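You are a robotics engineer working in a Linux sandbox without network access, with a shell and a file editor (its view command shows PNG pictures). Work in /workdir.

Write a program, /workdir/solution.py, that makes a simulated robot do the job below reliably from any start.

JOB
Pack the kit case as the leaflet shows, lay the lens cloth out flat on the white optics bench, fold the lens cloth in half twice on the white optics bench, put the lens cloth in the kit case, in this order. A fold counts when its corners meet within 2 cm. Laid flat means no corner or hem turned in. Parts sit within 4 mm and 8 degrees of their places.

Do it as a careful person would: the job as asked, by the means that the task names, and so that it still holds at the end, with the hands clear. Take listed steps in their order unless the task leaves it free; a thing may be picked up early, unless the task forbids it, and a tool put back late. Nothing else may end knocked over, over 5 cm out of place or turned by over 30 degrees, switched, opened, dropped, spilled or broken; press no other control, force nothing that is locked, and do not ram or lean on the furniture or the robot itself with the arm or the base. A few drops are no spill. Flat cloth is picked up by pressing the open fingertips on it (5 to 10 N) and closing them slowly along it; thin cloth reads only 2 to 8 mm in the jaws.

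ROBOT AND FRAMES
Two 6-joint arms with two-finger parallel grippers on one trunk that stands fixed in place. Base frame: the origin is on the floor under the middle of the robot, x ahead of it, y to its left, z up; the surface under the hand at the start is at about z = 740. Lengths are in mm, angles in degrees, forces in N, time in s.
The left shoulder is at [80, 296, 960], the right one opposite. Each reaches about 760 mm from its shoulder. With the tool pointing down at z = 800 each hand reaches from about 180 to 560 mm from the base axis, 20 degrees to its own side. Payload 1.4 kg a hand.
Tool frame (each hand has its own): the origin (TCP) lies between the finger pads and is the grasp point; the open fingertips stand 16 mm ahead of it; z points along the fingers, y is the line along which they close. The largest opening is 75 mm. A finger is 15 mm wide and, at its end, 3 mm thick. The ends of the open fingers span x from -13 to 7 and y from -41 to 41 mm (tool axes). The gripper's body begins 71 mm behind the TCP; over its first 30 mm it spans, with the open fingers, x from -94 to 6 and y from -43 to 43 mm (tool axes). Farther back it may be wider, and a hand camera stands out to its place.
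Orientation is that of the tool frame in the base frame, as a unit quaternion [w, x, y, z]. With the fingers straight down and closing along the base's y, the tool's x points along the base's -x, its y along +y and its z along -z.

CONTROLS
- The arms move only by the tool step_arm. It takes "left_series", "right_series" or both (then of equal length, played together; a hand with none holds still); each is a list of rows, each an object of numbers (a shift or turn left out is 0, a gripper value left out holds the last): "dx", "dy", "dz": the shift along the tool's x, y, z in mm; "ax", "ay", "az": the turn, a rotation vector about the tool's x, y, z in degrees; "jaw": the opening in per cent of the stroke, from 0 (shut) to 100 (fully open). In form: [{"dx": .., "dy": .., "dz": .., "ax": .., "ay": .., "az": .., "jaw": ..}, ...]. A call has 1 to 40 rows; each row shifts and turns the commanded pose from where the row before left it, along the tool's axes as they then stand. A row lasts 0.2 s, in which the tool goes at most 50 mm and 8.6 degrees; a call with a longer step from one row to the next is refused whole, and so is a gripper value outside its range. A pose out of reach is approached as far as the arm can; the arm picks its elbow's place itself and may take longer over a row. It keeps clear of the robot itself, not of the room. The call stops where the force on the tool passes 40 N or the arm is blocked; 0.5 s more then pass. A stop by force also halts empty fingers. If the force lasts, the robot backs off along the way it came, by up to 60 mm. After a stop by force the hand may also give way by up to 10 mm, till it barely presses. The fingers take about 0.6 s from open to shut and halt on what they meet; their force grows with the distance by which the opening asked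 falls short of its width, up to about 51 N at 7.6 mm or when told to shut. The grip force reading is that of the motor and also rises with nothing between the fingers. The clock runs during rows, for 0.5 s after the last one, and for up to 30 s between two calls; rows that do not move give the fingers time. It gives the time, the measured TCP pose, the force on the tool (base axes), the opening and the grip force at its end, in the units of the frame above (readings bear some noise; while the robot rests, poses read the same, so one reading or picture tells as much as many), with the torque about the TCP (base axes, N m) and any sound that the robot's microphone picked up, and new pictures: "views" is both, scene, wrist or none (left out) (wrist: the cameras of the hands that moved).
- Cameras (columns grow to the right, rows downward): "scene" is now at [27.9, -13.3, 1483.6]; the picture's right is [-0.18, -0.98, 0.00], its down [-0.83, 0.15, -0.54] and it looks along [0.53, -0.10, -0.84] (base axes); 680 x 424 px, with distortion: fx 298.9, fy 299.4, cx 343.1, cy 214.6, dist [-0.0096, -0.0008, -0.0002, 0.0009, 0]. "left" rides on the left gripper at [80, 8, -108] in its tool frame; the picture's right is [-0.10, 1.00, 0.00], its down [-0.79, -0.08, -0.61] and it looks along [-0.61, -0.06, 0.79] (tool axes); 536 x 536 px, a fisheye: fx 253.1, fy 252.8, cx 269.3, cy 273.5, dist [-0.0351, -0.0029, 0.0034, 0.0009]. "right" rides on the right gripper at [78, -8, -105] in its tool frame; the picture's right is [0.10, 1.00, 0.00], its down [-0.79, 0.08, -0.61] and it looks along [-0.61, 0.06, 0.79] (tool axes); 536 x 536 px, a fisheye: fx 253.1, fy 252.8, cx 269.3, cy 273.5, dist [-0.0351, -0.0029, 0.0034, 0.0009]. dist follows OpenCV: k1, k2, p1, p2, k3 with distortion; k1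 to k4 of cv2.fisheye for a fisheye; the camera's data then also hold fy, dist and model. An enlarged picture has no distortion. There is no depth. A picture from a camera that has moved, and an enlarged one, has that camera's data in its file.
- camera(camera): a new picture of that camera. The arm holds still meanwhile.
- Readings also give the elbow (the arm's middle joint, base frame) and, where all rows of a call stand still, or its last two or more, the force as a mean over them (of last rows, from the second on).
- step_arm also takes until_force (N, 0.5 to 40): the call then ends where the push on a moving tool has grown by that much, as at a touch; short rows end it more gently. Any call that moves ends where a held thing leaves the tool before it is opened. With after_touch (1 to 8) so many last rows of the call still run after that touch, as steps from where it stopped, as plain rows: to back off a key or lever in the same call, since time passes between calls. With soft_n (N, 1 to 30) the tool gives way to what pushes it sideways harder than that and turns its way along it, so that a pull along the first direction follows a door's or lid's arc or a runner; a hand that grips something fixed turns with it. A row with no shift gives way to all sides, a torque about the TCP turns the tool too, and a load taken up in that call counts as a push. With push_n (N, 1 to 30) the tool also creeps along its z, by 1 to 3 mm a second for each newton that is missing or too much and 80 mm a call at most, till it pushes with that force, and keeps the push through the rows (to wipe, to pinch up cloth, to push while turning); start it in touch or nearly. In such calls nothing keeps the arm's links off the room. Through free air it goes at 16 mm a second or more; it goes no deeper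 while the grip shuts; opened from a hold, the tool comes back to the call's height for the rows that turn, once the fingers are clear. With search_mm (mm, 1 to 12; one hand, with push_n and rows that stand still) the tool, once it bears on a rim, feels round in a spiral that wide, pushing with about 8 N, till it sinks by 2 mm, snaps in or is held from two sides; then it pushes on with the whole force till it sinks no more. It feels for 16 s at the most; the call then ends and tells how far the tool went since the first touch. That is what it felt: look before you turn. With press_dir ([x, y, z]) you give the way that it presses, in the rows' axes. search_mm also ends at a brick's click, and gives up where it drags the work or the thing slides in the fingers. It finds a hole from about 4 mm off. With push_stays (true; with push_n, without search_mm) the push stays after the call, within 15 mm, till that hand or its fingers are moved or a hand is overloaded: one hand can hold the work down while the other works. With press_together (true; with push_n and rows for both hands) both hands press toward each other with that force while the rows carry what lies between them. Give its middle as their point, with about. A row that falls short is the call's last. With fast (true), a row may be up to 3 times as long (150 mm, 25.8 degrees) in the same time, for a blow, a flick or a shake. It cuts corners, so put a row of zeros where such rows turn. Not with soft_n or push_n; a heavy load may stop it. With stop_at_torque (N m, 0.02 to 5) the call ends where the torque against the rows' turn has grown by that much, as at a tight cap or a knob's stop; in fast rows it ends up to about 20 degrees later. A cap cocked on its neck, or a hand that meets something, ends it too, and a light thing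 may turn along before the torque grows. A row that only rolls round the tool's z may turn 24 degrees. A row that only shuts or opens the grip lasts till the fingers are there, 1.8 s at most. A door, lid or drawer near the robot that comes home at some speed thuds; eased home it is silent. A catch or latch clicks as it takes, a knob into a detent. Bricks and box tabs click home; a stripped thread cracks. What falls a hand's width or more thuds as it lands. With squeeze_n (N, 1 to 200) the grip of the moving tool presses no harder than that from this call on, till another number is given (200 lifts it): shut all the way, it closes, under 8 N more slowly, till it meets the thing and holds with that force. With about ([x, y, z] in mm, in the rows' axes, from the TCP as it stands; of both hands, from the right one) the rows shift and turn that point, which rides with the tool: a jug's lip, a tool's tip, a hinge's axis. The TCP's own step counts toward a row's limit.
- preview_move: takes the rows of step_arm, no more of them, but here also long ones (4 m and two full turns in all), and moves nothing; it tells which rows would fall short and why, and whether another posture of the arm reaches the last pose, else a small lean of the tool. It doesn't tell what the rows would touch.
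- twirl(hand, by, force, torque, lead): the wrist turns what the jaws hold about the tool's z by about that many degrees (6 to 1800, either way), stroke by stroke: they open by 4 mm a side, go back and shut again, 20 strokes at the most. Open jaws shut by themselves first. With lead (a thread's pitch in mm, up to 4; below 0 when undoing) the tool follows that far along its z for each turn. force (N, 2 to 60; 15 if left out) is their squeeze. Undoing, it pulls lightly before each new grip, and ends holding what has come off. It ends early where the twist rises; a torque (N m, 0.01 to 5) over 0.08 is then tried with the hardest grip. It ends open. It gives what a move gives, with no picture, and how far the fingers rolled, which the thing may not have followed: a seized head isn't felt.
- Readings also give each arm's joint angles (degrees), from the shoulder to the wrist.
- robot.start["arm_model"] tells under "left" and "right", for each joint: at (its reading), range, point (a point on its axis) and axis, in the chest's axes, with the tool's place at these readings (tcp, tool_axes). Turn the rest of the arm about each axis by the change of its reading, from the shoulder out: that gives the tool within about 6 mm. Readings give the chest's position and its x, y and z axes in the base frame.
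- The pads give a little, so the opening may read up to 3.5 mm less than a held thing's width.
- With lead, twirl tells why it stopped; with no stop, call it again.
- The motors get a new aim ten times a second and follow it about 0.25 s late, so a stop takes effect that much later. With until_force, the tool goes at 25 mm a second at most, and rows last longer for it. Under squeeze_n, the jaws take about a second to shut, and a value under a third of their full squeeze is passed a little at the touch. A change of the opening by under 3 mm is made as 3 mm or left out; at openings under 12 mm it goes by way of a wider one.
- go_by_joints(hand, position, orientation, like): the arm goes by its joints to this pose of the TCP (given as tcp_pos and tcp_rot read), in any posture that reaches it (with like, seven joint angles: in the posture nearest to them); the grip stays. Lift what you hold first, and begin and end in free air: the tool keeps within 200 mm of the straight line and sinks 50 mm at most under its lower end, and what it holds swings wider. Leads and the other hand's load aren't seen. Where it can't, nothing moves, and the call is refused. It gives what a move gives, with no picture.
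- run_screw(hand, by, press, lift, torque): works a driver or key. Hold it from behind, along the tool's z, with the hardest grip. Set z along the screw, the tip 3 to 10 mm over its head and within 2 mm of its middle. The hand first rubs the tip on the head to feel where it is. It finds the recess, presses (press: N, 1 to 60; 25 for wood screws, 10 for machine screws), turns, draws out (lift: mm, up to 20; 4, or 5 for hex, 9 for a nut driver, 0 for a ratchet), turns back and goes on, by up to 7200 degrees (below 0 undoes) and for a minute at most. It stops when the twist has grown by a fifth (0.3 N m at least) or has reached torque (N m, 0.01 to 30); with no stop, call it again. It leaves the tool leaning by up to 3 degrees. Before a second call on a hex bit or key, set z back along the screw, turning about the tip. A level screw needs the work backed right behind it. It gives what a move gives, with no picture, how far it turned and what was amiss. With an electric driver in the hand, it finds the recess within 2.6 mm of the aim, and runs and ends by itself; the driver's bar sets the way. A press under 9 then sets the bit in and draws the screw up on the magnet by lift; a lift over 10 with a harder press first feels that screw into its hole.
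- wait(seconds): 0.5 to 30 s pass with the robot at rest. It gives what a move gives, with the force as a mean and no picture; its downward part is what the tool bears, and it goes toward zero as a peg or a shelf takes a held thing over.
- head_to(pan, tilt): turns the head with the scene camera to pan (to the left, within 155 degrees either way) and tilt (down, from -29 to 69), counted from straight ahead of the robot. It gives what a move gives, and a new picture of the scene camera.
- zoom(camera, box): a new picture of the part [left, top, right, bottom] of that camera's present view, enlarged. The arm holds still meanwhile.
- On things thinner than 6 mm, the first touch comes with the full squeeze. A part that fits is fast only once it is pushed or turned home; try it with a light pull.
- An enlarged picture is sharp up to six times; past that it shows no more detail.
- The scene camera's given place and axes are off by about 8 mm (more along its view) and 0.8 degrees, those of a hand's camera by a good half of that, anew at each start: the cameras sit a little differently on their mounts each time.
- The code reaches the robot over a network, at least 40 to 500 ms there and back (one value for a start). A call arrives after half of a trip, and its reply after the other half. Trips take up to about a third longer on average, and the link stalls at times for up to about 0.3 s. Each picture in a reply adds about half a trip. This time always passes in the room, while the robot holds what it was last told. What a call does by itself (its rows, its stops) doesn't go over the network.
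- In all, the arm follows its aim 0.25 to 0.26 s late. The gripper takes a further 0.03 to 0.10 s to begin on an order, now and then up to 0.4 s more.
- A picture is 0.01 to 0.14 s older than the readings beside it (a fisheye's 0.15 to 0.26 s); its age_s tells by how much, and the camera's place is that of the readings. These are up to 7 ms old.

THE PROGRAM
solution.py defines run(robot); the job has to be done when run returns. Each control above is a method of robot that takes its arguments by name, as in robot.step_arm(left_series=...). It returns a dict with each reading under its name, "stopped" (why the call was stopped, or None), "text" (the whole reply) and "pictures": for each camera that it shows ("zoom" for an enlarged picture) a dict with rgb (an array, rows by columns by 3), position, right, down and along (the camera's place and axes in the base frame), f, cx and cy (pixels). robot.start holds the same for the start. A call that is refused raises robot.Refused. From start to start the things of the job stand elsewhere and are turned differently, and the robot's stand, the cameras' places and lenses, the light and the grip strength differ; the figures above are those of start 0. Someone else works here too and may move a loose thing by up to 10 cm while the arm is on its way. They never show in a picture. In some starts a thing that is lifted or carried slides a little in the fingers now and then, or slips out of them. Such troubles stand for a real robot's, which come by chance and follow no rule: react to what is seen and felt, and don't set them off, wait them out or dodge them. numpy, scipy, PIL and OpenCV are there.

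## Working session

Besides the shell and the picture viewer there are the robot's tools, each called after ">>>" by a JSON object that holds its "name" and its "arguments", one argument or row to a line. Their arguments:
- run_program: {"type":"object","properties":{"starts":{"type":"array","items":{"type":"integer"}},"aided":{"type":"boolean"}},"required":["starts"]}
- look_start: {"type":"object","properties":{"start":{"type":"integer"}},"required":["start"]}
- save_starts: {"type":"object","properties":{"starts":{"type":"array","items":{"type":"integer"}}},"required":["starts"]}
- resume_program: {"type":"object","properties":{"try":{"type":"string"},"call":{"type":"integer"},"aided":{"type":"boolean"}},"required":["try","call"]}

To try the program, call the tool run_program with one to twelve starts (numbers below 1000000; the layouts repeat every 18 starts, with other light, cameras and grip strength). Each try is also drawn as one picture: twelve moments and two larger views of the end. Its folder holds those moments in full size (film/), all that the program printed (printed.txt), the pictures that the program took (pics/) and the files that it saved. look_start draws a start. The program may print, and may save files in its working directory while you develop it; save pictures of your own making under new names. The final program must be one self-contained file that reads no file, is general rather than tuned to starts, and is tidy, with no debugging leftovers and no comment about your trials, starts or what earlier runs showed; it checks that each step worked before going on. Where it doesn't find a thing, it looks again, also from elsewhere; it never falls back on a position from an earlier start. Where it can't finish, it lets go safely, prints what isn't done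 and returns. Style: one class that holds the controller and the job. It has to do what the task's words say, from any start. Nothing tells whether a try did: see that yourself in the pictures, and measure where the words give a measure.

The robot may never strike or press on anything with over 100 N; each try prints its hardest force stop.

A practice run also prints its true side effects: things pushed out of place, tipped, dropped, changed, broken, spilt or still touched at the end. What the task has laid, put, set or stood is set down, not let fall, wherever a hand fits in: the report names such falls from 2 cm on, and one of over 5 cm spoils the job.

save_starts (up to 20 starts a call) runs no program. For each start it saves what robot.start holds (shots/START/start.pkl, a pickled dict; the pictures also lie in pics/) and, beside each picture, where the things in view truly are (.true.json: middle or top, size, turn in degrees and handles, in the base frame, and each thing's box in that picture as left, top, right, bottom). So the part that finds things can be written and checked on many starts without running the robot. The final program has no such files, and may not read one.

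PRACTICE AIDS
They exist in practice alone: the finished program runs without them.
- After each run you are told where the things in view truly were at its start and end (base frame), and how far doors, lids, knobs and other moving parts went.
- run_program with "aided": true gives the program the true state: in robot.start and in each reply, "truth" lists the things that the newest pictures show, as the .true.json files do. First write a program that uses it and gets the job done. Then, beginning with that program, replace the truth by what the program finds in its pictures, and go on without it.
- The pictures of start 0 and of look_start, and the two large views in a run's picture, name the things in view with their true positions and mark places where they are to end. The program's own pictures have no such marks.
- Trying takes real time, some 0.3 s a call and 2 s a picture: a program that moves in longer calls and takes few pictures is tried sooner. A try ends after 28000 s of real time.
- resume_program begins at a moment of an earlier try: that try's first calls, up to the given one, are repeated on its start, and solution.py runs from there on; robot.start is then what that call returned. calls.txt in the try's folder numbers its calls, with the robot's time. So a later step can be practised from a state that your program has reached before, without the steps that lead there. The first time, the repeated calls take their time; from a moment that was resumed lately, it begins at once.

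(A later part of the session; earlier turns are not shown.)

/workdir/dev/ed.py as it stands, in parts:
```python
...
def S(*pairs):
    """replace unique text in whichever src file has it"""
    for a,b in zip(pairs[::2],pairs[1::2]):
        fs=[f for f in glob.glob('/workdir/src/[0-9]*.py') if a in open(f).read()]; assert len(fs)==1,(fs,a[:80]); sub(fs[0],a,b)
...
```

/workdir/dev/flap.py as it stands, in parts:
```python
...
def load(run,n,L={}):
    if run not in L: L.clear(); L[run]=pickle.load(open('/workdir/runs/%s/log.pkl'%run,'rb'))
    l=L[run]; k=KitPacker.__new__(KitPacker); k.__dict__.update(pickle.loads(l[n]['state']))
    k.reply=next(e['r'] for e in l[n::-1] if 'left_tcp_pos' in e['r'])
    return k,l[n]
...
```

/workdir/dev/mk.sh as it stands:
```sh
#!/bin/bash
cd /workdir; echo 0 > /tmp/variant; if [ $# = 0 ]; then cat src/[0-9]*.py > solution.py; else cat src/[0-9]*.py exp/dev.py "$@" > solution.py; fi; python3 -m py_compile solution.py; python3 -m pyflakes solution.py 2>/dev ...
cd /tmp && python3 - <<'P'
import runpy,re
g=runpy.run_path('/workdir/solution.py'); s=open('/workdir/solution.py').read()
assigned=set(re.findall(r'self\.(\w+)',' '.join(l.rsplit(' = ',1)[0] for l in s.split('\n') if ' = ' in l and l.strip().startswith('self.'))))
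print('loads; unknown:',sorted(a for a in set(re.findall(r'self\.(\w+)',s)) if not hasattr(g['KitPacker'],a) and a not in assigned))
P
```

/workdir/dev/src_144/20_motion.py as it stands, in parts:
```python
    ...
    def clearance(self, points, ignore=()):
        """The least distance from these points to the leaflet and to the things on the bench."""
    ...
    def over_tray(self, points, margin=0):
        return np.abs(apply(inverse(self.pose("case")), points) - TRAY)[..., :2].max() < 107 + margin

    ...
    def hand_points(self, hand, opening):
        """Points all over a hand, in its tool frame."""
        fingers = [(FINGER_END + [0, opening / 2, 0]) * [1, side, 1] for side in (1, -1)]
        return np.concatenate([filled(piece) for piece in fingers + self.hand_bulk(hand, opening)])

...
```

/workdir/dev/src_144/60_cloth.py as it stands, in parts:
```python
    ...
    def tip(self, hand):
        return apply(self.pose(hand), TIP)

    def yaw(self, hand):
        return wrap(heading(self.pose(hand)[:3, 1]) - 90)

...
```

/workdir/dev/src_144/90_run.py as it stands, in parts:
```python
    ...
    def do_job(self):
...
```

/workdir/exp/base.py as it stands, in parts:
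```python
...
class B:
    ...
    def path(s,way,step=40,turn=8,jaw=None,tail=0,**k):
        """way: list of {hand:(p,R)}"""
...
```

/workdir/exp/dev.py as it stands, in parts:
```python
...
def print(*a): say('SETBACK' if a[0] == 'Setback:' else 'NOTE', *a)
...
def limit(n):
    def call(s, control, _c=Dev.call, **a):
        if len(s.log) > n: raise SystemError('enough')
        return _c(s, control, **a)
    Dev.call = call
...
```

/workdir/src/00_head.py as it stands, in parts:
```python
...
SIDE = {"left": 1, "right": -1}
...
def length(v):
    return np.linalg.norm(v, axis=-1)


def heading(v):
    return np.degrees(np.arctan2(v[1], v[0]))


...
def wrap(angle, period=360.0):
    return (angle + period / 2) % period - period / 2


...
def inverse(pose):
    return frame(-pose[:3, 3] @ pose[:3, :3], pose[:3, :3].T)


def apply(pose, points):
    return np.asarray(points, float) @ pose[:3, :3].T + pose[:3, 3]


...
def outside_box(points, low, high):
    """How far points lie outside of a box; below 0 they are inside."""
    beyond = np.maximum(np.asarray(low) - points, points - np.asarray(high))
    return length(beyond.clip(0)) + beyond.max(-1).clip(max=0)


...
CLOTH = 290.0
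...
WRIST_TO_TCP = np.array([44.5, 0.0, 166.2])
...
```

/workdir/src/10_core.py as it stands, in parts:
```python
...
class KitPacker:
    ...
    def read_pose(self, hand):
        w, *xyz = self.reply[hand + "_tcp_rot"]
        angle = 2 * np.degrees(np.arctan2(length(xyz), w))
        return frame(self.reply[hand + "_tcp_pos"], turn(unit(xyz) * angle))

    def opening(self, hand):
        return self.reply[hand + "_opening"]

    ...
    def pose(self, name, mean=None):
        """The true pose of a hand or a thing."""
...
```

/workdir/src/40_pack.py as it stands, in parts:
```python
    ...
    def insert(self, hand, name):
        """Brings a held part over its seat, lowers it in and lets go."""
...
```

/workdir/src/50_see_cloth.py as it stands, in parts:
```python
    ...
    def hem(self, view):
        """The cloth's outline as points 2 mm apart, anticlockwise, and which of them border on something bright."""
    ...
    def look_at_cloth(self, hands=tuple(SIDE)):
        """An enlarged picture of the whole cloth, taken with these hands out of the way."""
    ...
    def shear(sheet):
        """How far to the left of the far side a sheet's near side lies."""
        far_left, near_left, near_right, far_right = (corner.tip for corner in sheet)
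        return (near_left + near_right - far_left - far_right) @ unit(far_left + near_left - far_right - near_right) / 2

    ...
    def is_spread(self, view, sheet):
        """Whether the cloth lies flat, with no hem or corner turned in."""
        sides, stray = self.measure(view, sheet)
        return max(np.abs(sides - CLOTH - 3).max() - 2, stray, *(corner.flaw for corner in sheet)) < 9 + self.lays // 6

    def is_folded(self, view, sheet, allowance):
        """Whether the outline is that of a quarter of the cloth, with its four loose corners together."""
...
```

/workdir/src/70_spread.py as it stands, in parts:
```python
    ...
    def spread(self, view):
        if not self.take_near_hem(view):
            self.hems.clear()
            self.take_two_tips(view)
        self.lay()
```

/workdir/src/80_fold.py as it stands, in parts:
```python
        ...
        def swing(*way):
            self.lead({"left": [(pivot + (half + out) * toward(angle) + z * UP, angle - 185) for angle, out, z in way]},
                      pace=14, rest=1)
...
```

```bash
cd /workdir && cat src/20_motion.py
```

```text
    # ------------------------------------------------------------------ motion

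    def command_for(self, hand, target):
        """The pose to ask of an arm so that its tool truly gets to the target."""
        pose = target
        for _ in range(4):
            posture = joints(hand, pose)
            pose = chain(hand, posture)[0] @ inverse(self.true_pose(hand, posture, self.mean)) @ target
        return pose

    def leeway(self, hand, target):
        return slack(hand, self.command_for(hand, target))

    def first_in_reach(self, hand, poses, margin):
        return next((pose for pose in poses if slack(hand, pose) > -19 and self.leeway(hand, pose) > margin), None)

    def leaning(self, hand, pose, margin=0):
        """The pose, leant about the fingertips as far as the reach or the trunk makes needful."""
        tip = apply(pose, TIP)
        hinges = toward(heading(tip - SHOULDER * [1, SIDE[hand], 1]) - 90), toward(90)
        leant = (frame(tip, turn(lean * hinge) @ pose[:3, :3]) @ frame(-TIP) for lean in range(0, 91, 3) for hinge in hinges)
        reached = self.first_in_reach(hand, leant, margin)
        return pose if reached is None else reached

    def clearance(self, points, ignore=()):
        """The least distance from these points to the leaflet and to the things on the bench."""
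        sheet = self.leaflet @ frame(axes=turn([0, np.degrees(np.arcsin(LEAFLET_SLOPE[0])), 0]))
        gaps = [outside_box(apply(inverse(sheet), points), (-4, -216, -100), (200, 216, 304))]
        for name in set(self.things) - set(ignore):
            local = apply(inverse(self.pose(name)), points)
            if name == "case":
                hollow = outside_box(local - TRAY, (-103, -103, -200), (103, 103, 900))
                gaps.append(np.maximum(outside_box(local, *SHAPES[name][0][[0, -1]]), -hollow))
            else:
                gaps.append(outside_box(np.c_[length(local[:, :2]), local[:, 2]], (-19, -9), (19, HEIGHT[name])))
        return np.min(gaps)

    def over_tray(self, points, margin=0):
        return np.abs(apply(inverse(self.pose("case")), points) - TRAY)[..., :2].max() < 107 + margin

    def ground(self, points):
        """The places under these points: on the bench, on the tray's floor or on the foam."""
        local = apply(inverse(self.pose("case")), points)[..., :2]
        in_case = outside_box(local, *SHAPES["case"][0][[0, -1], :2]) < 0
        return points * [1, 1, 0] + (BENCH + in_case * np.where(local[..., 0] > 72, FOAM, TRAY[2]))[..., None] * UP

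    def hand_points(self, hand, opening):
        """Points all over a hand, in its tool frame."""
        fingers = [(FINGER_END + [0, opening / 2, 0]) * [1, side, 1] for side in (1, -1)]
        return np.concatenate([filled(piece) for piece in fingers + self.hand_bulk(hand, opening)])

    def move(self, paths, pace=40, relative=False, **options):
        """Leads hands through lists of true poses.

        With relative, each arm keeps its present lag behind its command, so that small steps come true.
        """
        ways = {}
        for hand, path in paths.items():
            lag, twist = gap(self.read_pose(hand), self.aim[hand]) if relative else np.zeros((2, 3))
            commands = [self.command_for(hand, self.leaning(hand, pose)) for pose in path]
            ways[hand] = [frame(c[:3, 3] + lag, turn(twist) @ c[:3, :3]) for c in commands]
        return self.follow(ways, pace, **options)

    def follow(self, commands, pace, jaw=None, rest=0, **options):
        """Goes through lists of commanded poses; pace is the longest row, jaw the opening in mm."""
        ways = {hand: [self.aim[hand], *way] for hand, way in commands.items()}
        legs = np.array([[length(np.array(gap(a, b))) for a, b in zip(way, way[1:])] for way in ways.values()])
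        counts = np.ceil((legs / [pace, 8]).max((0, 2)) + 1e-6).astype(int)
        steps = {hand: [blend(a, b, (i + 1) / n) for a, b, n in zip(way, way[1:], counts) for i in range(n)]
                 + way[-1:] * rest for hand, way in ways.items()}
        for first in range(0, counts.sum() + rest, 40):
            batch = {hand: poses[first:first + 40] for hand, poses in steps.items()}
            reply = self.play(batch, [] if jaw is None else [jaw], **options)
            if reply["stopped"]:
                break
        return reply

    def play(self, steps, openings, **options):
        """Sends one call's rows and keeps track of the commanded poses."""
        series = {}
        for hand, poses in steps.items():
            poses.insert(0, self.aim[hand])
            changes = [inverse(a) @ b for a, b in zip(poses, poses[1:])]
            rows = [np.r_[change[:3, 3], turn_vector(change[:3, :3])].round(4).tolist() for change in changes]
            series[hand + "_series"] = [dict(zip(("dx", "dy", "dz", "ax", "ay", "az"), row)) for row in rows]
            for row, opening in zip(series[hand + "_series"], openings):
                row["jaw"] = float(opening / 0.75)
        reply = self.call("step_arm", **series, **options)
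        if any("out of reach" in key for key in reply):
            reply["stopped"] = reply["stopped"] or "out of reach"
        for hand, poses in steps.items():
            self.aim[hand] = poses[-1]
            if reply["stopped"]:
                self.aim[hand], self.traces[hand] = self.read_pose(hand), np.zeros((2, 0, 3))
        return reply

    def realign(self, hand):
        """After a stop the commanded pose is not known well; it is fitted to the poses read in free air since."""
        marks = 50 * np.r_[np.eye(3), -np.eye(3)]
        aimed, read = (np.r_[earlier[-90:], apply(pose, marks)]
                       for earlier, pose in zip(self.traces[hand], (self.aim[hand], self.read_pose(hand))))
        left, _, right = np.linalg.svd((read - read.mean(0)).T @ (aimed - aimed.mean(0)))
        fix = frame(read.mean(0), left @ right) @ frame(-aimed.mean(0))
        self.aim[hand], self.traces[hand] = fix @ self.aim[hand], (apply(fix, aimed), read)

    def go(self, hand, *poses, **options):
        return self.move({hand: poses}, **options)

    def travel(self, paths, **options):
        """A move that ends in free air, where the readings tell what the arms have been commanded."""
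        reply = self.move(paths, **options)
        if reply["stopped"]:
            raise Setback("the move was stopped: " + reply["stopped"])
        for hand in set(paths) & set(self.traces):
            self.realign(hand)
        return reply

    def loaded(self, hand, pose, point, force):
        """The command under which the soft arm stays in a pose while a point of its tool presses down with a force."""
        command = self.command_for(hand, pose)
        posture = joints(hand, command)
        _, pivots, axes = chain(hand, posture)
        return chain(hand, posture - force * np.cross(axes, apply(command, point) - pivots)[:, 2] / STIFFNESS)[0]

    def press(self, poses, point, forces, **options):
        """Hands press straight down with one force after the other; point is where, in the tool frame."""
        steps = {hand: [self.loaded(hand, pose, point, force) for force in forces] for hand, pose in poses.items()}
        return self.follow(steps, 10, **options)

    def grip(self, hands, *openings, **options):
        rows = [{"jaw": opening / 0.75} for opening in openings]
        return self.call("step_arm", **{hand + "_series": rows for hand in hands}, **options)

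    def rise(self, hands, height, **options):
        """Lifts hands straight up, to this height of the TCP at the least."""
        return self.travel({hand: [shifted(self.pose(hand), UP * max(0, height - self.place(hand)[2]))]
                            for hand in hands}, **options)

    def park(self, hands, **options):
        """Takes hands out of the scene camera's sight."""
        spots = {hand: frame([250, 520 * SIDE[hand], 980], tool_axes(30 * SIDE[hand])) for hand in hands}
        paths = {hand: [shifted(self.pose(hand), UP * max(0, 870 - self.place(hand)[2])), spot]
                 for hand, spot in spots.items() if length(spot[:3, 3] - self.place(hand)) > 50}
        if paths:
            self.travel(paths, pace=48, **options)
```

```bash
cd /workdir && cat dev/ed.py; cat exp/dev.py | cut -c1-330
```

```text
def sub(f,*pairs):
    p='/workdir/src/'+f if not f.startswith('/') else f; s=open(p).read()
    for a,b in zip(pairs[::2],pairs[1::2]):
        assert s.count(a)==1,(s.count(a),a[:80]); s=s.replace(a,b)
    open(p,'w').write(s)
def meth(f,name,new):
    """replace a whole def (method or function) by new text"""
    import re
    p='/workdir/src/'+f if not f.startswith('/') else f; s=open(p).read()
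    m=re.search(r'^( *)(@staticmethod\n *)?def %s\('%name,s,re.M); ind=m.group(1)
    e=re.compile(r'\n\n+(?= {0,%d}\S)'%len(ind)).search(s,m.end())
    end=e.start() if e else len(s.rstrip('\n'))
    s=s[:m.start()]+new.strip('\n')+s[end:] if new.strip() else s[:m.start()]+s[e.end() if e else len(s):]
    open(p,'w').write(s)
import glob
def S(*pairs):
    """replace unique text in whichever src file has it"""
    for a,b in zip(pairs[::2],pairs[1::2]):
        fs=[f for f in glob.glob('/workdir/src/[0-9]*.py') if a in open(f).read()]; assert len(fs)==1,(fs,a[:80]); sub(fs[0],a,b)
def M(name,new):
    fs=[f for f in glob.glob('/workdir/src/[0-9]*.py') if 'def %s('%name in open(f).read()]; assert len(fs)==1,(fs,name); meth(fs[0],name,new)


import pickle, time, traceback
np.set_printoptions(precision=1, suppress=True, linewidth=200)
_LOG = open('out.txt', 'w')
def say(*a):
    _LOG.write(' '.join(('%.2f' % x if isinstance(x, float) else str(x)) for x in a) + '\n'); _LOG.flush()
TN = {'case': 'kit case', 'camera': 'vision camera', 'lens': 'camera lens', 'dust cap': 'dust cap', 'lens cap': 'lens cap'}
class Dev(KitPacker):
    def __init__(s, robot):
        s.log = []; s.T = {}; s.npic = 0; s.t0 = time.time()
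        s.note('start', {}, robot.start)
        if 'scene' not in robot.start.get('pictures', {}): robot.start.setdefault('pictures', {})['scene'] = {}
        super().__init__(robot)
    def note(s, name, args, r):
        for t in r.get('truth') or []:
            if 'centre' in t or 'bench' in t['name']: s.T[t['name']] = t
        s.log.append(dict(name=name, args=args, r=r))
    def state(s): return pickle.dumps({k: v for k, v in s.__dict__.items() if k not in ('robot', 'log', 'reply', 'scene')} | {'scene': {k: v for k, v in s.scene.items() if k not in ('hsv', 'shades', 'rgb')}})
    def call(s, control, **a):
        s.log[-1]['state'] = s.state()
        r = super().call(control, **a); s.note(control, a, r)
        n = len(s.log) - 1
        if control == 'step_arm':
            for h in SIDE:
                if h + '_series' in a:
                    p = s.pose(h); z = p[:3, 2]
                    say(n, 't%.0f/%.0f' % (r['t'], time.time() - s.t0), h[0], p[:3, 3], 'yaw %.0f tilt %.0f' % (heading(p[:3, 1]) - 90, np.degrees(np.arccos(-z[2]))), 'F', np.array(r[h + '_contact_force']).round().astype(int), 'op %.1f' % r[h + '_opening'],
                        ' '.join('%s=%s' % (k[:5], v) for k, v in a.items() if 'series' not in k and k not in ('press_dir', 'views')), 'REACH' * any('out of reach' in k for k in r), (r['stopped'] or '')[:60], r.get('heard', ''))
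        else: say(n, control, a)
        return r
    def errors(s, names):
        return {n: (apply(s.pose(n), UP * HEIGHT[n] / 2) - s.T[TN[n]]['centre']).round(1).tolist() for n in names if n in s.things and TN[n] in s.T}
    def observe(s, view, names=None, starts=0):
        h = view['camera']; a = s.pose(h) if h in SIDE else None
        o = super().observe(view, names, starts)
        say('    obs', h[0], ' '.join('%s%d' % (k.replace('dust cap', 'Y').replace('lens cap', 'R')[:3], 100 * v) for k, v in o.items()), np.r_[gap(a, s.pose(h))] if h in SIDE else '')
        return o
    def resume(s, run, n):
        L = pickle.load(open('/workdir/runs/%s/log.pkl' % run, 'rb')); st = pickle.loads(L[n]['state']); st.pop('t0'); st.pop('npic')
        s.log = [dict(name='pad', r={})] * n + s.log
        s.__dict__.update(st); s.turning=0; s.handled|=globals().get('HANDLED',set()); s.front_edge=globals().get('EDGE',s.front_edge); s.scene['rgb'] = np.zeros((424, 680, 3), np.uint8)
    def save(s):
        s.log[-1]['state'] = s.state(); pickle.dump(s.log, open('log.pkl', 'wb'))
def run(robot):
    k = Dev(robot)
    try: main(k)
    except Exception: say(traceback.format_exc()); print('EXC')
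    finally: k.save()
def _cl(s, tag='', at=None, half=230):
    at = np.array([420, 60, 740.]) if at is None else np.array(at, float)
    v = s.close_up(at + box((-half, half), (-half, half), (0,))); t = s.T['lens cloth']; s.npic += 1
    im = v['rgb'][..., ::-1].copy(); cv2.putText(im, '%d %s' % (len(s.log) - 1, tag), (5, 22), 0, .8, (255, 0, 0), 2); cv2.imwrite('c%02d.png' % s.npic, im)
    c = np.array(t['own_corners']) + (s.place('case') - s.T['kit case']['centre']) * [1, 1, 0]
    say('CLOTH', len(s.log) - 1, tag, c.round().astype(int).tolist(), t['lies_open'], t['top_z'], 'sides', length(c - np.roll(c, -1, 0)).round(), {k: v for k, v in t.items() if k not in ('name', 'centre', 'corners', 'top_z', 'own_corners', 'lies_open', 'box')} or '')
    return c
Dev.cl = _cl
def _w(s, hand, tag='', half=65):
    c = s.project(s.view(s.robot.start, hand) if 0 else s.picture(hand), s.tip(hand)).astype(int).tolist() if 0 else [265 if hand == 'left' else 273, 265]
    v = s.view(s.call('zoom', camera=hand, box=[c[0] - half, c[1] - half, c[0] + half, c[1] + half]), hand, 'zoom'); s.npic += 1
    im = cv2.resize(v['rgb'][..., ::-1], (680, 680))[128:552].copy(); cv2.putText(im, '%d %s' % (len(s.log) - 1, tag), (5, 42), 0, 1.2, (255, 0, 0), 2); cv2.imwrite('c%02d.png' % s.npic, im)
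Dev.w = _w
def _wf(s, v, tag=''):
    im = cv2.resize(v['rgb'][..., ::-1], (680, 680))[20:444].copy(); s.npic += 1; cv2.putText(im, '%d %s' % (len(s.log) - 1, tag), (5, 42), 0, 1.2, (255, 120, 0), 2); cv2.imwrite('c%02d.png' % s.npic, im)
Dev.wf = _wf
def _top(s, tag, at, half=170):
    c = s.cl(tag, at, half); v = s.view(s.log[-1]['r'], 'scene', 'zoom'); sc = 212 / half
    P = grid(at[0] - (np.arange(424) - 212) / sc, at[1] - (np.arange(680) - 340) / sc, 744); u = s.project(v, P).astype(np.float32)
    im = cv2.remap(v['rgb'][..., ::-1].copy(), u[..., 0], u[..., 1], cv2.INTER_CUBIC)
    for i, p in enumerate(c): cv2.circle(im, (int(340 - (p[1] - at[1]) * sc), int(212 - (p[0] - at[0]) * sc)), 3, [(255, 0, 0), (0, 255, 0), (255, 255, 0), (255, 0, 255)][i], -1)
    cv2.putText(im, '%d %s' % (len(s.log) - 1, tag), (5, 22), 0, .8, (255, 0, 0), 2); cv2.imwrite('c%02d.png' % s.npic, im); return c
Dev.top = _top
def variant(*options):
    n = int(open('/tmp/variant').read()); open('/tmp/variant', 'w').write(str(n + 1)); say('NOTE variant', options[n]); return options[n]
def _look(s, hands=tuple(SIDE)):
    v = KitPacker.look_at_cloth(s, hands); t = s.T.get('lens cloth'); P = s.hem(v)[0]; s.npic += 1
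    at = (P.min(0) + P.max(0)) / 2; sc = min(424 / (np.ptp(P[:, 0]) + 50), 680 / (np.ptp(P[:, 1]) + 50))
    u = s.project(v, grid(at[0] - (np.arange(424) - 212) / sc, at[1] - (np.arange(680) - 340) / sc, 742)).astype(np.float32)
    im = cv2.remap(v['rgb'][..., ::-1].copy(), u[..., 0], u[..., 1], cv2.INTER_CUBIC); px = lambda p: (int(340 - (p[1] - at[1]) * sc), int(212 - (p[0] - at[0]) * sc))
    for c in s.corners(v): cv2.line(im, px(c.tip + 4 * toward(c.out)), px(c.tip + 14 * toward(c.out)), (0, 0, 0), 2); cv2.putText(im, '%.0f' % c.flaw, px(c.tip + 18 * toward(c.out)), 0, .7, (0, 0, 0), 2)
    note = ''
    if t:
        c = np.array(t['own_corners']) + (s.place('case') - s.T['kit case']['centre']) * [1, 1, 0]
        for i, p in enumerate(c): cv2.circle(im, px(p), 5, [(255, 0, 0), (0, 255, 0), (255, 255, 0), (255, 0, 255)][i], -1)
        note = 'open %.2f sides %s z %s' % (t['lies_open'], length(c - np.roll(c, -1, 0)).round().astype(int), (c[:, 2] - 740).astype(int))
    sh = s.sheet(v) if len(hands) == 2 else None
    if sh: m = s.measure(v, sh); note += ' seen %s %.0f %s' % (m[0].round().astype(int), m[1], np.round([c.flaw for c in sh]).astype(int))
    say('CLOTH', len(s.log) - 1, note, 'x %.0f..%.0f' % (P[:, 0].min(), P[:, 0].max()))
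    cv2.putText(im, '%d' % (len(s.log) - 1), (50, 26), 0, 1, (255, 0, 0), 2); cv2.imwrite('c%02d.png' % s.npic, im); return v
Dev.look_at_cloth = _look
def _pinch(s, grasps, *a):
    r = KitPacker.pinch(s, grasps, *a)
    say('NOTE pinch', len(s.log) - 1, *['%s %s yaw %.0f tilt %.0f op %.1f' % (h[0], s.tip(h).round().astype(int), s.yaw(h), np.degrees(np.arccos(-s.pose(h)[2, 2])), s.opening(h)) for h in grasps]); return r
Dev.pinch = _pinch
def _auto(s):
    """resume: finds the run and call by the robot's time and pose"""
    import glob, os
    r0 = s.robot.start
    for run in open('/tmp/resume_from').read().split():
        L = pickle.load(open('/workdir/runs/%s/log.pkl' % run, 'rb'))
        n = [i for i, e in enumerate(L) if 'state' in e and abs(e['r'].get('t', -9) - r0['t']) < 0.3 and e['r'].get('left_tcp_pos', r0['left_tcp_pos']) == r0['left_tcp_pos']]
        if n: return s.resume(run, n[-1])
def _snap(s, tag=''):
    if s.scene['rgb'].max() == 0 or abs(heading(s.scene['along'])) > 20: s.face([450, 60, 740])
    v = s.view(s.call('zoom', camera='scene', box=[150, 60, 590, 334]), 'scene', 'zoom'); s.npic += 1; t = s.T['lens cloth']
    im = v['rgb'][..., ::-1].copy(); cv2.putText(im, '%d %s' % (len(s.log) - 1, tag), (50, 26), 0, 1, (255, 0, 0), 2); cv2.imwrite('c%02d.png' % s.npic, im)
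    say('CLOTH', len(s.log) - 1, tag, (np.array(t['own_corners']) + (s.place('case') - s.T['kit case']['centre']) * [1, 1, 0]).round().astype(int).tolist())
Dev.snap = _snap
def film(*names):
    for name in names:
        def f(s, *a, _f=getattr(Dev, name), _n=name, **k):
            r = _f(s, *a, **k); keep = s.reply; s.snap(_n); s.reply = keep; return r
        setattr(Dev, name, f)
def print(*a): say('SETBACK' if a[0] == 'Setback:' else 'NOTE', *a)
def _cf2(s, v, sh, a): r = KitPacker.is_folded(s, v, sh, a); say('NOTE folds', 2 if r else 0 if s.is_spread(v, sh) else None); return r
Dev.is_folded = _cf2
def limit(n):
    def call(s, control, _c=Dev.call, **a):
        if len(s.log) > n: raise SystemError('enough')
        return _c(s, control, **a)
    Dev.call = call
def stepwise(parts=(0,4,8,20)):
    def play(s, steps, openings, _p=Dev.play, **o):
        if 'squeeze_n' not in o: return _p(s, steps, openings, **o)
        for a,b in zip(parts,parts[1:]):
            for h in steps: s.w(h,'row%d'%a,60)
            r=_p(s,{h:v[a:b] for h,v in steps.items()},openings[a:b],**o)
        for h in steps: s.w(h,'op%.1f'%r[h+'_opening'],60)
        return r
    Dev.play=play
def flat_run(k, *cases, calls=75):
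    run, n, *rest = variant(*cases); k.resume('065_start%d' % run if isinstance(run, int) else run, n); limit(n + calls)
    for d in rest: globals().update(d)
    k.put_cloth_away()
def layers(k,tag=''):
    c=np.array(k.T['lens cloth']['own_corners']); c=c[getattr(k,'order',np.argsort(-c[:,2]))]
    out=heading(c.mean(0)-k.T['lens cloth']['centre']) if tag!='lead' else 225; d=(c-c[3])[:3]@turn((out-225)*UP); I=lambda v:' '.join('%d'%x for x in v.round())
    say('FOLD' if tag!='lead' else 'TURN',len(k.log)-1,tag,I(c[3,:2]),'| x',I(d[:,0]),'| y',I(d[:,1]),'| z',I(d[:,2]),'| pair %.0f max %.0f'%(length(c[0]-c[1]),length(c[:,None]-c).max()))
def _fold(s,sh):
    if 'lens cloth' in s.T:
        c=np.array(s.T['lens cloth']['own_corners']); far,left=((c-c.mean(0))[:,:2]>0).T
        try: s.order=[np.flatnonzero(m)[0] for m in (far&left,~far&left,~far&~left,far&~left)]; say('NOTE fold',len(s.log)-1,'z',c[s.order,2]-740)
        except IndexError: pass
    KitPacker.fold(s,sh)
Dev.fold=_fold
def _turn(s):
    if 'lens cloth' in s.T and hasattr(s,'order'):
        c=np.array(s.T['lens cloth']['own_corners'])[s.order]; say('FOLD1',len(s.log)-1,'inner-outer L',c[1]-c[0],'R',c[2]-c[3],'hem-edge %.0f'%(c[3,0]-s.front_edge))
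    s.turning=1
    try: KitPacker.turn_over(s)
    finally: s.turning=0
Dev.turn_over=_turn
def _lead(s,*a,**k):
    KitPacker.lead(s,*a,**k)
    if getattr(s,'turning',0) and 'lens cloth' in s.T: layers(s,'lead')
Dev.lead=_lead
def _look2(s,*a,_f=Dev.look_at_cloth):
    v=_f(s,*a)
    if hasattr(s,'order') and 'lens cloth' in s.T and not getattr(s,'turning',0) and s.T['lens cloth']['lies_open']<.35: layers(s)
    return v
Dev.look_at_cloth=_look2
def _sight(s,v,cs,r):
    o=KitPacker.sight(s,v,cs,r); say('NOTE sight',*['MISS' if a is b else '%s %.0f f%.0f'%((a.tip-b.tip)[:2].round(),wrap(a.out-b.out),a.flaw) for a,b in zip(o,cs)]); return o
Dev.sight=_sight
def _gather(s,grasps,poses,span,*a):
    say('NOTE land',*['%s %s'%(h[0],(s.tip(h)-apply(poses[h],TIP)).round(1)) for h in poses]); return KitPacker.gather(s,grasps,poses,span,*a)
Dev.gather=_gather

for _n in ('slant','slide','stow','spread'):
    def _f(s,*a,_o=getattr(Dev,_n),_n=_n): say('STEP',len(s.log)-1,_n); return _o(s,*a)
    setattr(Dev,_n,_f)

def _bg(s,v,name,g):
    Dev.observe,o=KitPacker.observe,Dev.observe; t=time.time(); r=KitPacker.best_guess(s,v,name,g); Dev.observe=o
    b=s.belief(); s.restore(r[1]); say('GUESS',len(s.log)-1,name,'%.2f'%r[0],s.errors([name]).get(name),'axis',s.pose(name)[:3,2].round(2),s.things[name][0],'%.0fs'%(time.time()-t)); s.restore(b); return r
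Dev.best_guess=_bg
```

```bash
cd /workdir && python3 - <<'E'
exec(open('/workdir/dev/flap.py').read().split("if __name")[0])
for run,n in (('147_start79',198),('147_start82',126),('147_start74',283),('147_start74',299)):
    print(run)
    for i in range(n-3,n+1):
        k,e=load(run,i); r=e['r']
        if 'left_tcp_pos' in r: print(' ',i,[(k.tip(h),round(k.yaw(h)),round(np.degrees(np.arccos(-k.pose(h)[2,2]))),k.opening(h)) for h in SIDE],r.get('stopped'),[ (a,b) for a,b in r.items() if 'reach' in a],[np.array(r[h+'_contact_force']) for h in SIDE], k.front_edge if i==n else '', [np.array(r[h+'_joint angles']) for h in SIDE] if i==n-1 else '')
E
```

```text
147_start79
  195 [(array([251., 518., 962.]), 30, 6, 36.0), (array([430., -90., 798.]), -1, 6, 2.4)] None [] [array([ 1., -0.,  0.]), array([ 2.,  0., -0.])]  
  197 [(array([289.,  39., 800.]), -93, 5, 28.0), (array([430., -90., 798.]), 0, 6, 2.4)] None [] [array([1., 0., 1.]), array([ 1.,  1., -1.])]  [array([ 54.,  28.,   0., 108.,  39.,  89., -39.]), array([28., 44.,  0., 82., 50., 93., 33.])]
  198 [(array([288.,  39., 777.]), -93, 5, 28.0), (array([430., -90., 798.]), 0, 6, 2.4)] out of reach [('left hand out of reach, approached as far as the arm can', 'row 1 (row 1: the arm would meet the other arm; short by 9.0 mm and 0.0 degrees)')] [array([-1., -1., -0.]), array([-0.,  1.,  0.])] 305.2610341423934 
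147_start82
  123 [(array([ 342.,  229., 1056.]), -78, 27, 2.6), (array([ 343.,  -52., 1053.]), 77, 29, 2.6)] None [] [array([ 1., -0.,  1.]), array([1., 1., 1.])]  
  124 [(array([ 341.,  238., 1056.]), -78, 27, 2.6), (array([ 342.,  -60., 1053.]), 78, 29, 2.6)] None [] [array([-1., -0., -0.]), array([0., 1., 2.])]  
  125 [(array([ 342.,  243., 1055.]), -79, 27, 2.6), (array([ 341.,  -67., 1054.]), 78, 29, 2.6)] None [] [array([ 1., -3., -0.]), array([1., 2., 0.])]  [array([ 19., -22.,   0., 104.,  67.,  88., -60.]), array([ 43.,   2.,   0.,  85.,  64.,  85., -35.])]
  126 [(array([ 252.,  241., 1046.]), -80, 11, 2.6), (array([ 247.,  -64., 1049.]), 80, 33, 2.6)] out of reach [('left hand out of reach, approached as far as the arm can', 'row 5 (row 5: joint 4 at its end (1 is at the shoulder); short by 5.0 mm and 1.0 degrees)')] [array([ 0., -1.,  1.]), array([0., 3., 2.])] 260.1044039817323 
147_start74
  280 [(array([262., 107., 794.]), 57, 3, 27.7), (array([394., -93., 800.]), 0, 6, 1.4)] None [] [array([0., 1., 0.]), array([-0., -0.,  0.])]  
  281 [(array([261., 109., 762.]), 57, 3, 27.7), (array([394., -93., 800.]), 0, 6, 1.4)] None [] [array([1., 1., 0.]), array([0., 1., 0.])]  
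  282 [(array([261., 110., 742.]), 56, 4, 27.7), (array([394., -93., 800.]), 0, 6, 1.4)] None [] [array([-0.,  0.,  2.]), array([1., 0., 1.])]  [array([ 34.,  17.,   0., 145.,  13.,  88.,  88.]), array([34., 38.,  0., 92., 46., 95., 34.])]
  283 [(array([261., 110., 741.]), 56, 3, 27.4), (array([394., -93., 800.]), 0, 6, 1.4)] out of reach [('left hand out of reach, approached as far as the arm can', "row 2 (row 2: the arm would meet the robot's body; short by 6.0 mm and 1.0 degrees)")] [array([-2., -0.,  8.]), array([1., 0., 1.])] 266.37491047635905 
147_start74
  296 [(array([250.,  88., 796.]), -26, 6, 27.7), (array([ 414., -103.,  799.]), 131, 5, 28.1)] None [] [array([-1., -0.,  1.]), array([-1., -1., -0.])]  
  297 [(array([251.,  89., 765.]), -26, 6, 27.7), (array([ 414., -103.,  769.]), 131, 5, 28.1)] None [] [array([0., 1., 0.]), array([-0., -0., -0.])]  
  298 [(array([252.,  89., 748.]), -25, 6, 27.7), (array([412., -97., 743.]), 131, 6, 28.1)] out of reach [('left hand out of reach, approached as far as the arm can', "row 3 (row 3: the arm would meet the robot's body; short by 6.0 mm and 0.0 degrees)")] [array([-0., -1.,  0.]), array([ 1., -0.,  2.])]  [array([ 48.,  23.,   0., 131.,  21.,  93.,  21.]), array([ 38.,  40.,   0., 103.,  34.,  86., -93.])]
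  299 [(array([252.,  89., 748.]), -25, 6, 27.7), (array([412., -98., 742.]), 131, 6, 28.1)] out of reach [('left hand out of reach, approached as far as the arm can', "row 1 (row 1: the arm would meet the robot's body; short by 4.0 mm and 0.0 degrees)")] [array([ 1., -0., -0.]), array([-1., -1.,  6.])] 266.37491047635905 
```

```bash
cd /workdir && python3 - <<'E'
import sys; sys.path.insert(0,'dev')
from ed import *
S('''        ends = (sheet.far_left, sheet.near_right) if self.shear(sheet) > -8 else (sheet.near_left, sheet.far_right)
''','''        ends, pull = (sheet.far_left, sheet.near_right), 17 + 0.3 * self.shear(sheet)
        if self.shear(sheet) < SLANT:
            ends, pull = (sheet.near_left, sheet.far_right), 10
''','for back in (55, 41, 41)]','for back in (40 + pull, 40, 40)]',
'swing((angle + 3, 0, 45), (angle + 5, 4, 25))','swing((angle + 1.5, 0, 45), (angle + 3, 4, 25))',
'by = np.clip(by / 0.87, -156, 156)','by = np.clip(by / 0.96, -156, 156)','self.spine += 0.87 * wrap','self.spine += wrap',
'''        way = [((0, 240, 22), 0), ((0, 185, 40), 0), ((0, 150, 75), 0), ((0, 80, 85), 0), ((0, 40, 80), 0),
               ((-10, 0, 65), -10), ((-35, -35, 45), -25), ((-62, -62, 18), -40)]
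''','''        way = [((0, 240, 22), 0), ((0, 185, 40), 0), ((0, 150, 75), 0), ((0, 80, 85), -8), ((-5, 40, 75), -20),
               ((-18, 0, 58), -35), ((-32, -35, 42), -47), ((-50, -62, 18), -50)]
''','''        ahead, start = heading(tray[:3, 0]), apply(inverse(tray), self.tip("right"))
''','''        start = apply(inverse(tray), self.tip("right"))
        ahead = heading(tray[:3, 0]) + wrap(self.yaw("right") - corner.out - 90)
''',
'''        return max(np.abs(sides - CLOTH - 3).max() - 2, stray, *(corner.flaw for corner in sheet)) < 9 + self.lays // 6
''','''        curl = max(corner.flaw for corner in sheet)
        return np.abs(sides - CLOTH - 3).max() < 11 and stray < 9 and curl < np.clip(8 + 0.8 * self.lays, 10.5, 15)
''',
'for aside in (-35, 35))','for aside in (-25, 25))','max(length(first - last) - 20,','max(length(first - last) - 18,',
'''        step = None
        for _ in range(30):
            view = self.look_at_cloth()
            sheet = self.sheet(view)
            if self.is_folded(view, sheet, self.folds - 1 + 7 * (step != self.fold)):
                if self.over_tray(self.hem(view)[0], 8):
                    return
                step = self.bring_in
            elif self.is_spread(view, sheet):
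                step = self.fold if step == self.slant or -13 < self.shear(sheet) < -3.5 else self.slant
            else:
                step = None
                self.spread(view)
                continue
            step(sheet)
''','''        steps = []
        for _ in range(30):
            view = self.look_at_cloth()
            sheet = self.sheet(view)
            if self.is_folded(view, sheet, self.folds - 1 + 7 * (steps[-1:] != [self.fold])):
                if self.over_tray(self.hem(view)[0], 8):
                    return
                steps.append(self.bring_in)
            elif self.is_spread(view, sheet):
                steps.append(self.fold if abs(self.shear(sheet) - SLANT) < 5 or steps[-3:] == [self.slant] * 3 else self.slant)
            else:
                steps.append(self.spread)
            steps[-1](view if steps[-1] == self.spread else sheet)
''')
E
grep -n "^CLOTH\|^[A-Z_, ]* = " src/00_head.py | cut -c1-170; grep -n "self.lays" src/*.py | cut -c1-200
```

```text
15:BENCH = 740.0
16:SIDE = {"left": 1, "right": -1}
17:OTHER = {"left": "right", "right": "left"}
18:UP = np.array([0.0, 0.0, 1.0])
135:SHAPES = {
143:CASE_RIM = [((148, 0), 0, 106), ((110, 110), 90, 34), ((110, -110), -90, 34), ((-38, 109.7), 90, 98),
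145:PARTS = ("camera", "lens", "dust cap", "lens cap")
146:CAPS = {"dust cap": "camera", "lens cap": "lens"}
147:HEIGHT = {name: max(piece[:, 2].max() for piece in pieces) for name, pieces in SHAPES.items()}
149:SEATS = {"camera": ("case", (108, 53.5, 4)), "lens": ("case", (108, -53.5, 4)),
151:DEPTH = {"camera": 24, "lens": 24, "dust cap": 4, "lens cap": 6}
152:TRAY = (-38, 0, 4)
153:FOAM = 28.0
154:CLOTH = 290.0
155:WIDTH = {"camera": 29, "lens": 34, "dust cap": 34, "lens cap": 36}
156:HUES = {"lens cap": (0, 11), "cloth": (21, 9), "dust cap": (46, 12), "camera": (220, 18)}
159:LEAFLET_PRINT = ("88888888888889 89869968977985 97799999999988 84477585489678 75686556567557 "
161:CASE_PRINT = "999999999 " + "911111119 " * 3 + "933333339 " * 7 + "777777777 999999999"
162:LEAFLET_SLOPE = np.array([0.454, 0, 0.891])
165:FINGER_END = np.r_[box((-5.5, 5.5), (0.2, 2), (16,)), box((-8, 7), (0.2, 2.5), (14,)),
167:FINGER_ROOT = np.r_[box((-33, 8), (-1, 8), (-8,)), box((-94, 8), (-1, 35), (-70,))]
168:GRIPPER = [box((-96, 10), (-50, 50), (-105, -68)), box((-80, -10), (-34, 34), (-200, -100))]
169:TIP = np.array([0.0, 0.0, 16.0])
170:SHOULDER = np.array([60.0, 300.0, 960.0])
171:LINKS = (264.0, 252.3, 74.0)
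172:WRIST_TO_TCP = np.array([44.5, 0.0, 166.2])
173:STIFFNESS = np.array([80e3, 80e3, 80e3, 10e3, 10e3, 10e3])  # N mm per radian
174:MID_POSTURE = np.array([0.0, 0.5, 1.2, 0.9, 0.0, 0.0])
src/10_core.py:19:        self.lays, self.folds, self.rounds, self.hems, self.spine = 0, 0, 1, [], None
src/50_see_cloth.py:91:        return np.abs(sides - CLOTH - 3).max() < 11 and stray < 9 and curl < np.clip(8 + 0.8 * self.lays, 10.5, 15)
src/70_spread.py:102:        self.lays += 1
```

```bash
cd /workdir && cat > /tmp/body.py <<'E'
exec(open('/workdir/dev/flap.py').read().split("if __name")[0])
import os
rows=[]
for d in sorted(glob.glob('/workdir/runs/14[147]_*')):
    run=os.path.basename(d)
    l=pickle.load(open(d+'/log.pkl','rb'))
    for i,e in enumerate(l):
        r=e['r']
        if e['name']!='step_arm' or 'state' not in e: continue
        for h in SIDE:
            if h+'_series' not in e['args'] or r[h+'_tcp_pos'][0]>300 or abs(r[h+'_tcp_pos'][1])>480: continue
            k=KitPacker.__new__(KitPacker); k.__dict__.update(pickle.loads(e['state'])); k.reply=r
            P=apply(k.read_pose(h),k.hand_points(h,k.opening(h))); P=P[P[:,2]<945]
            if not len(P): continue
            why=[v for a,v in r.items() if a.startswith(h+' hand out')]
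            p=P[np.argmin(P[:,0])]
            if (why and 'body' in why[0]) or p[0]<170: rows.append((p[0],run[:3]+run[9:],i,h[0],p,k.tip(h),round(k.yaw(h)),'BODY' if why and 'body' in why[0] else ''))
last=None
for r in sorted(rows,key=lambda r:r[0]):
    if r[1]!=last or r[-1]: print(*r[1:])
    last=r[1]
E
python3 /tmp/body.py | head -50
```

```text
14780 174 l [107.  32. 911.] [234.  40. 768.] 12 
14468 9 l [113. -34. 939.] [250. -55. 855.] -10 
14139 9 l [113. -57. 939.] [253. -76. 854.] -12 
14456 9 l [113. -30. 943.] [255. -49. 856.] -10 
14457 10 l [113. -58. 942.] [248. -86. 853.] -13 
14471 9 l [114. -46. 941.] [251. -66. 854.] -11 
14784 9 l [117.   0. 944.] [253. -36. 857.] -8 
14785 179 l [118.  56. 914.] [246.  51. 767.] 11 
14774 296 l [118. 149. 942.] [250.  88. 796.] -26 
14780 10 l [ 118. -120.  942.] [ 245. -145.  851.] -18 
14774 299 l [118. 148. 894.] [252.  89. 748.] -25 BODY
14774 298 l [118. 148. 894.] [252.  89. 748.] -25 BODY
14149 9 l [118. -90. 944.] [ 257. -158.  855.] -18 
14774 297 l [119. 149. 912.] [251.  89. 765.] -26 
14785 10 l [119. -91. 935.] [ 253. -132.  852.] -17 
14787 297 l [120.  26. 924.] [225.  31. 771.] 11 
14459 9 l [120. -32. 945.] [251. -36. 857.] -9 
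14467 11 l [120. -92. 936.] [ 256. -132.  853.] -16 
14462 13 l [ 121. -124.  944.] [ 248. -145.  850.] -16 
14780 16 r [ 121. -139.  941.] [ 247. -176.  854.] -28 
14787 148 l [122.  23. 919.] [228.  30. 768.] 11 
14462 19 r [ 125. -134.  940.] [ 252. -176.  854.] -28 
14138 10 l [125. -39. 940.] [253. -52. 865.] -10 
14774 309 l [130. 172. 914.] [250.  92. 767.] -37 
14774 310 l [130. 170. 894.] [250.  90. 747.] -37 BODY
14787 9 l [ 137. -101.  939.] [ 257. -133.  850.] -16 
14774 284 l [150.  57. 900.] [260. 110. 740.] 56 
14149 17 r [ 150. -221.  941.] [ 271. -261.  834.] -6 
14785 18 r [ 150. -235.  941.] [ 276. -243.  834.] -1 
14467 19 r [ 151. -233.  942.] [ 277. -242.  833.] -1 
14774 282 l [151.  57. 901.] [261. 110. 742.] 56 
14782 17 r [ 151. -130.  944.] [ 273. -117.  832.] 26 
14774 283 l [151.  57. 901.] [261. 110. 741.] 56 BODY
14773 11 l [151. -77. 941.] [306. -86. 852.] -7 
14785 160 r [ 152. -105.  941.] [278. -90. 808.] 0 
14774 281 l [152.  55. 922.] [261. 109. 762.] 57 
14782 307 l [153.  85. 900.] [302.  98. 766.] 11 
14467 208 r [ 155. -124.  942.] [ 280. -107.  810.] 0 
14146 201 l [155.  83. 900.] [295.  93. 764.] 11 
14785 173 r [155. -31. 875.] [177. -41. 869.] 93 
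14467 207 r [ 155. -119.  895.] [ 283. -102.  742.] 0 
14460 157 l [156.  90. 906.] [293.  95. 765.] 12 
14468 216 r [157. -44. 865.] [171. -45. 863.] 91 BODY
14454 198 l [157.  88. 905.] [286.  96. 765.] 12 
14467 219 r [158. -31. 865.] [179. -41. 859.] 91 BODY
14459 152 l [158.  74. 908.] [283.  87. 765.] 11 
14462 157 l [159. 236. 932.] [169. 224. 860.] -90 BODY
14787 142 l [160. 227. 870.] [160. 221. 864.] -91 
14785 158 r [161. -96. 896.] [288. -81. 741.] 0 
14468 64 r [ 162. -149.  883.] [275. -59. 755.] 45 
```

```bash
cd /workdir && sed -n 150,180p src/00_head.py | cut -c1-150 && python3 - <<'E'
import sys; sys.path.insert(0,'dev')
from ed import *
S('CLOTH = 290.0\n','CLOTH = 290.0\nSLANT = -12.5  # The shear of the flat cloth with which its corners meet best.\n',
'SHOULDER = np.array([60.0, 300.0, 960.0])\n','BOARD = ((0, -260, 850), (152, 260, 898))  # It stands out from the trunk.\nSHOULDER = np.array([60.0, 300.0, 960.0])\n',
'''                wrists = length(apply(pose, -WRIST_TO_TCP) - neighbour[-1])
                if self.clearance(points) > 4 and wrists > 175 and length(points[::5, None] - neighbour).min() > 45 - 1.2 * least_tilt:
''','''                room = min(self.clearance(points), outside_box(points, *BOARD).min())
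                wrists = length(apply(pose, -WRIST_TO_TCP) - neighbour[-1])
                if room > 4 and wrists > 175 and length(points[::5, None] - neighbour).min() > 45 - 1.2 * least_tilt:
''')
E
cat > exp/full.py <<'E'
limit(300)
def main(k): k.do_job()
E
dev/mk.sh exp/full.py
```

```text
         "dust cap": ("camera", (0, 0, 46)), "lens cap": ("lens", (0, 0, 44))}
DEPTH = {"camera": 24, "lens": 24, "dust cap": 4, "lens cap": 6}
TRAY = (-38, 0, 4)
FOAM = 28.0
CLOTH = 290.0
WIDTH = {"camera": 29, "lens": 34, "dust cap": 34, "lens cap": 36}
HUES = {"lens cap": (0, 11), "cloth": (21, 9), "dust cap": (46, 12), "camera": (220, 18)}

# Coarse brightness patterns in cells of 30 mm: the leaflet's print and the case amid the bench.
LEAFLET_PRINT = ("88888888888889 89869968977985 97799999999988 84477585489678 75686556567557 "
                 "78768778777668 88878435883369 86786443884469 64674447884468 65578768875578")
CASE_PRINT = "999999999 " + "911111119 " * 3 + "933333339 " * 7 + "777777777 999999999"
LEAFLET_SLOPE = np.array([0.454, 0, 0.891])

# The gripper in its tool frame; a finger's y counts from its pad outward.
FINGER_END = np.r_[box((-5.5, 5.5), (0.2, 2), (16,)), box((-8, 7), (0.2, 2.5), (14,)),
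                   box((-31,), (1.1, 6.9), (-9,)), box((7,), (0.2, 6.9), (-9,))]
FINGER_ROOT = np.r_[box((-33, 8), (-1, 8), (-8,)), box((-94, 8), (-1, 35), (-70,))]
GRIPPER = [box((-96, 10), (-50, 50), (-105, -68)), box((-80, -10), (-34, 34), (-200, -100))]
TIP = np.array([0.0, 0.0, 16.0])
SHOULDER = np.array([60.0, 300.0, 960.0])
LINKS = (264.0, 252.3, 74.0)
WRIST_TO_TCP = np.array([44.5, 0.0, 166.2])
STIFFNESS = np.array([80e3, 80e3, 80e3, 10e3, 10e3, 10e3])  # N mm per radian
MID_POSTURE = np.array([0.0, 0.5, 1.2, 0.9, 0.0, 0.0])


def joints(hand, pose):
    """Joint angles for a tool pose: yaw, three pitches, wrist swing and roll."""
    x, z = pose[:3, 0], pose[:3, 2]
    wrist = apply(pose, -WRIST_TO_TCP) - SHOULDER * [1, SIDE[hand], 1]
loads; unknown: []
```

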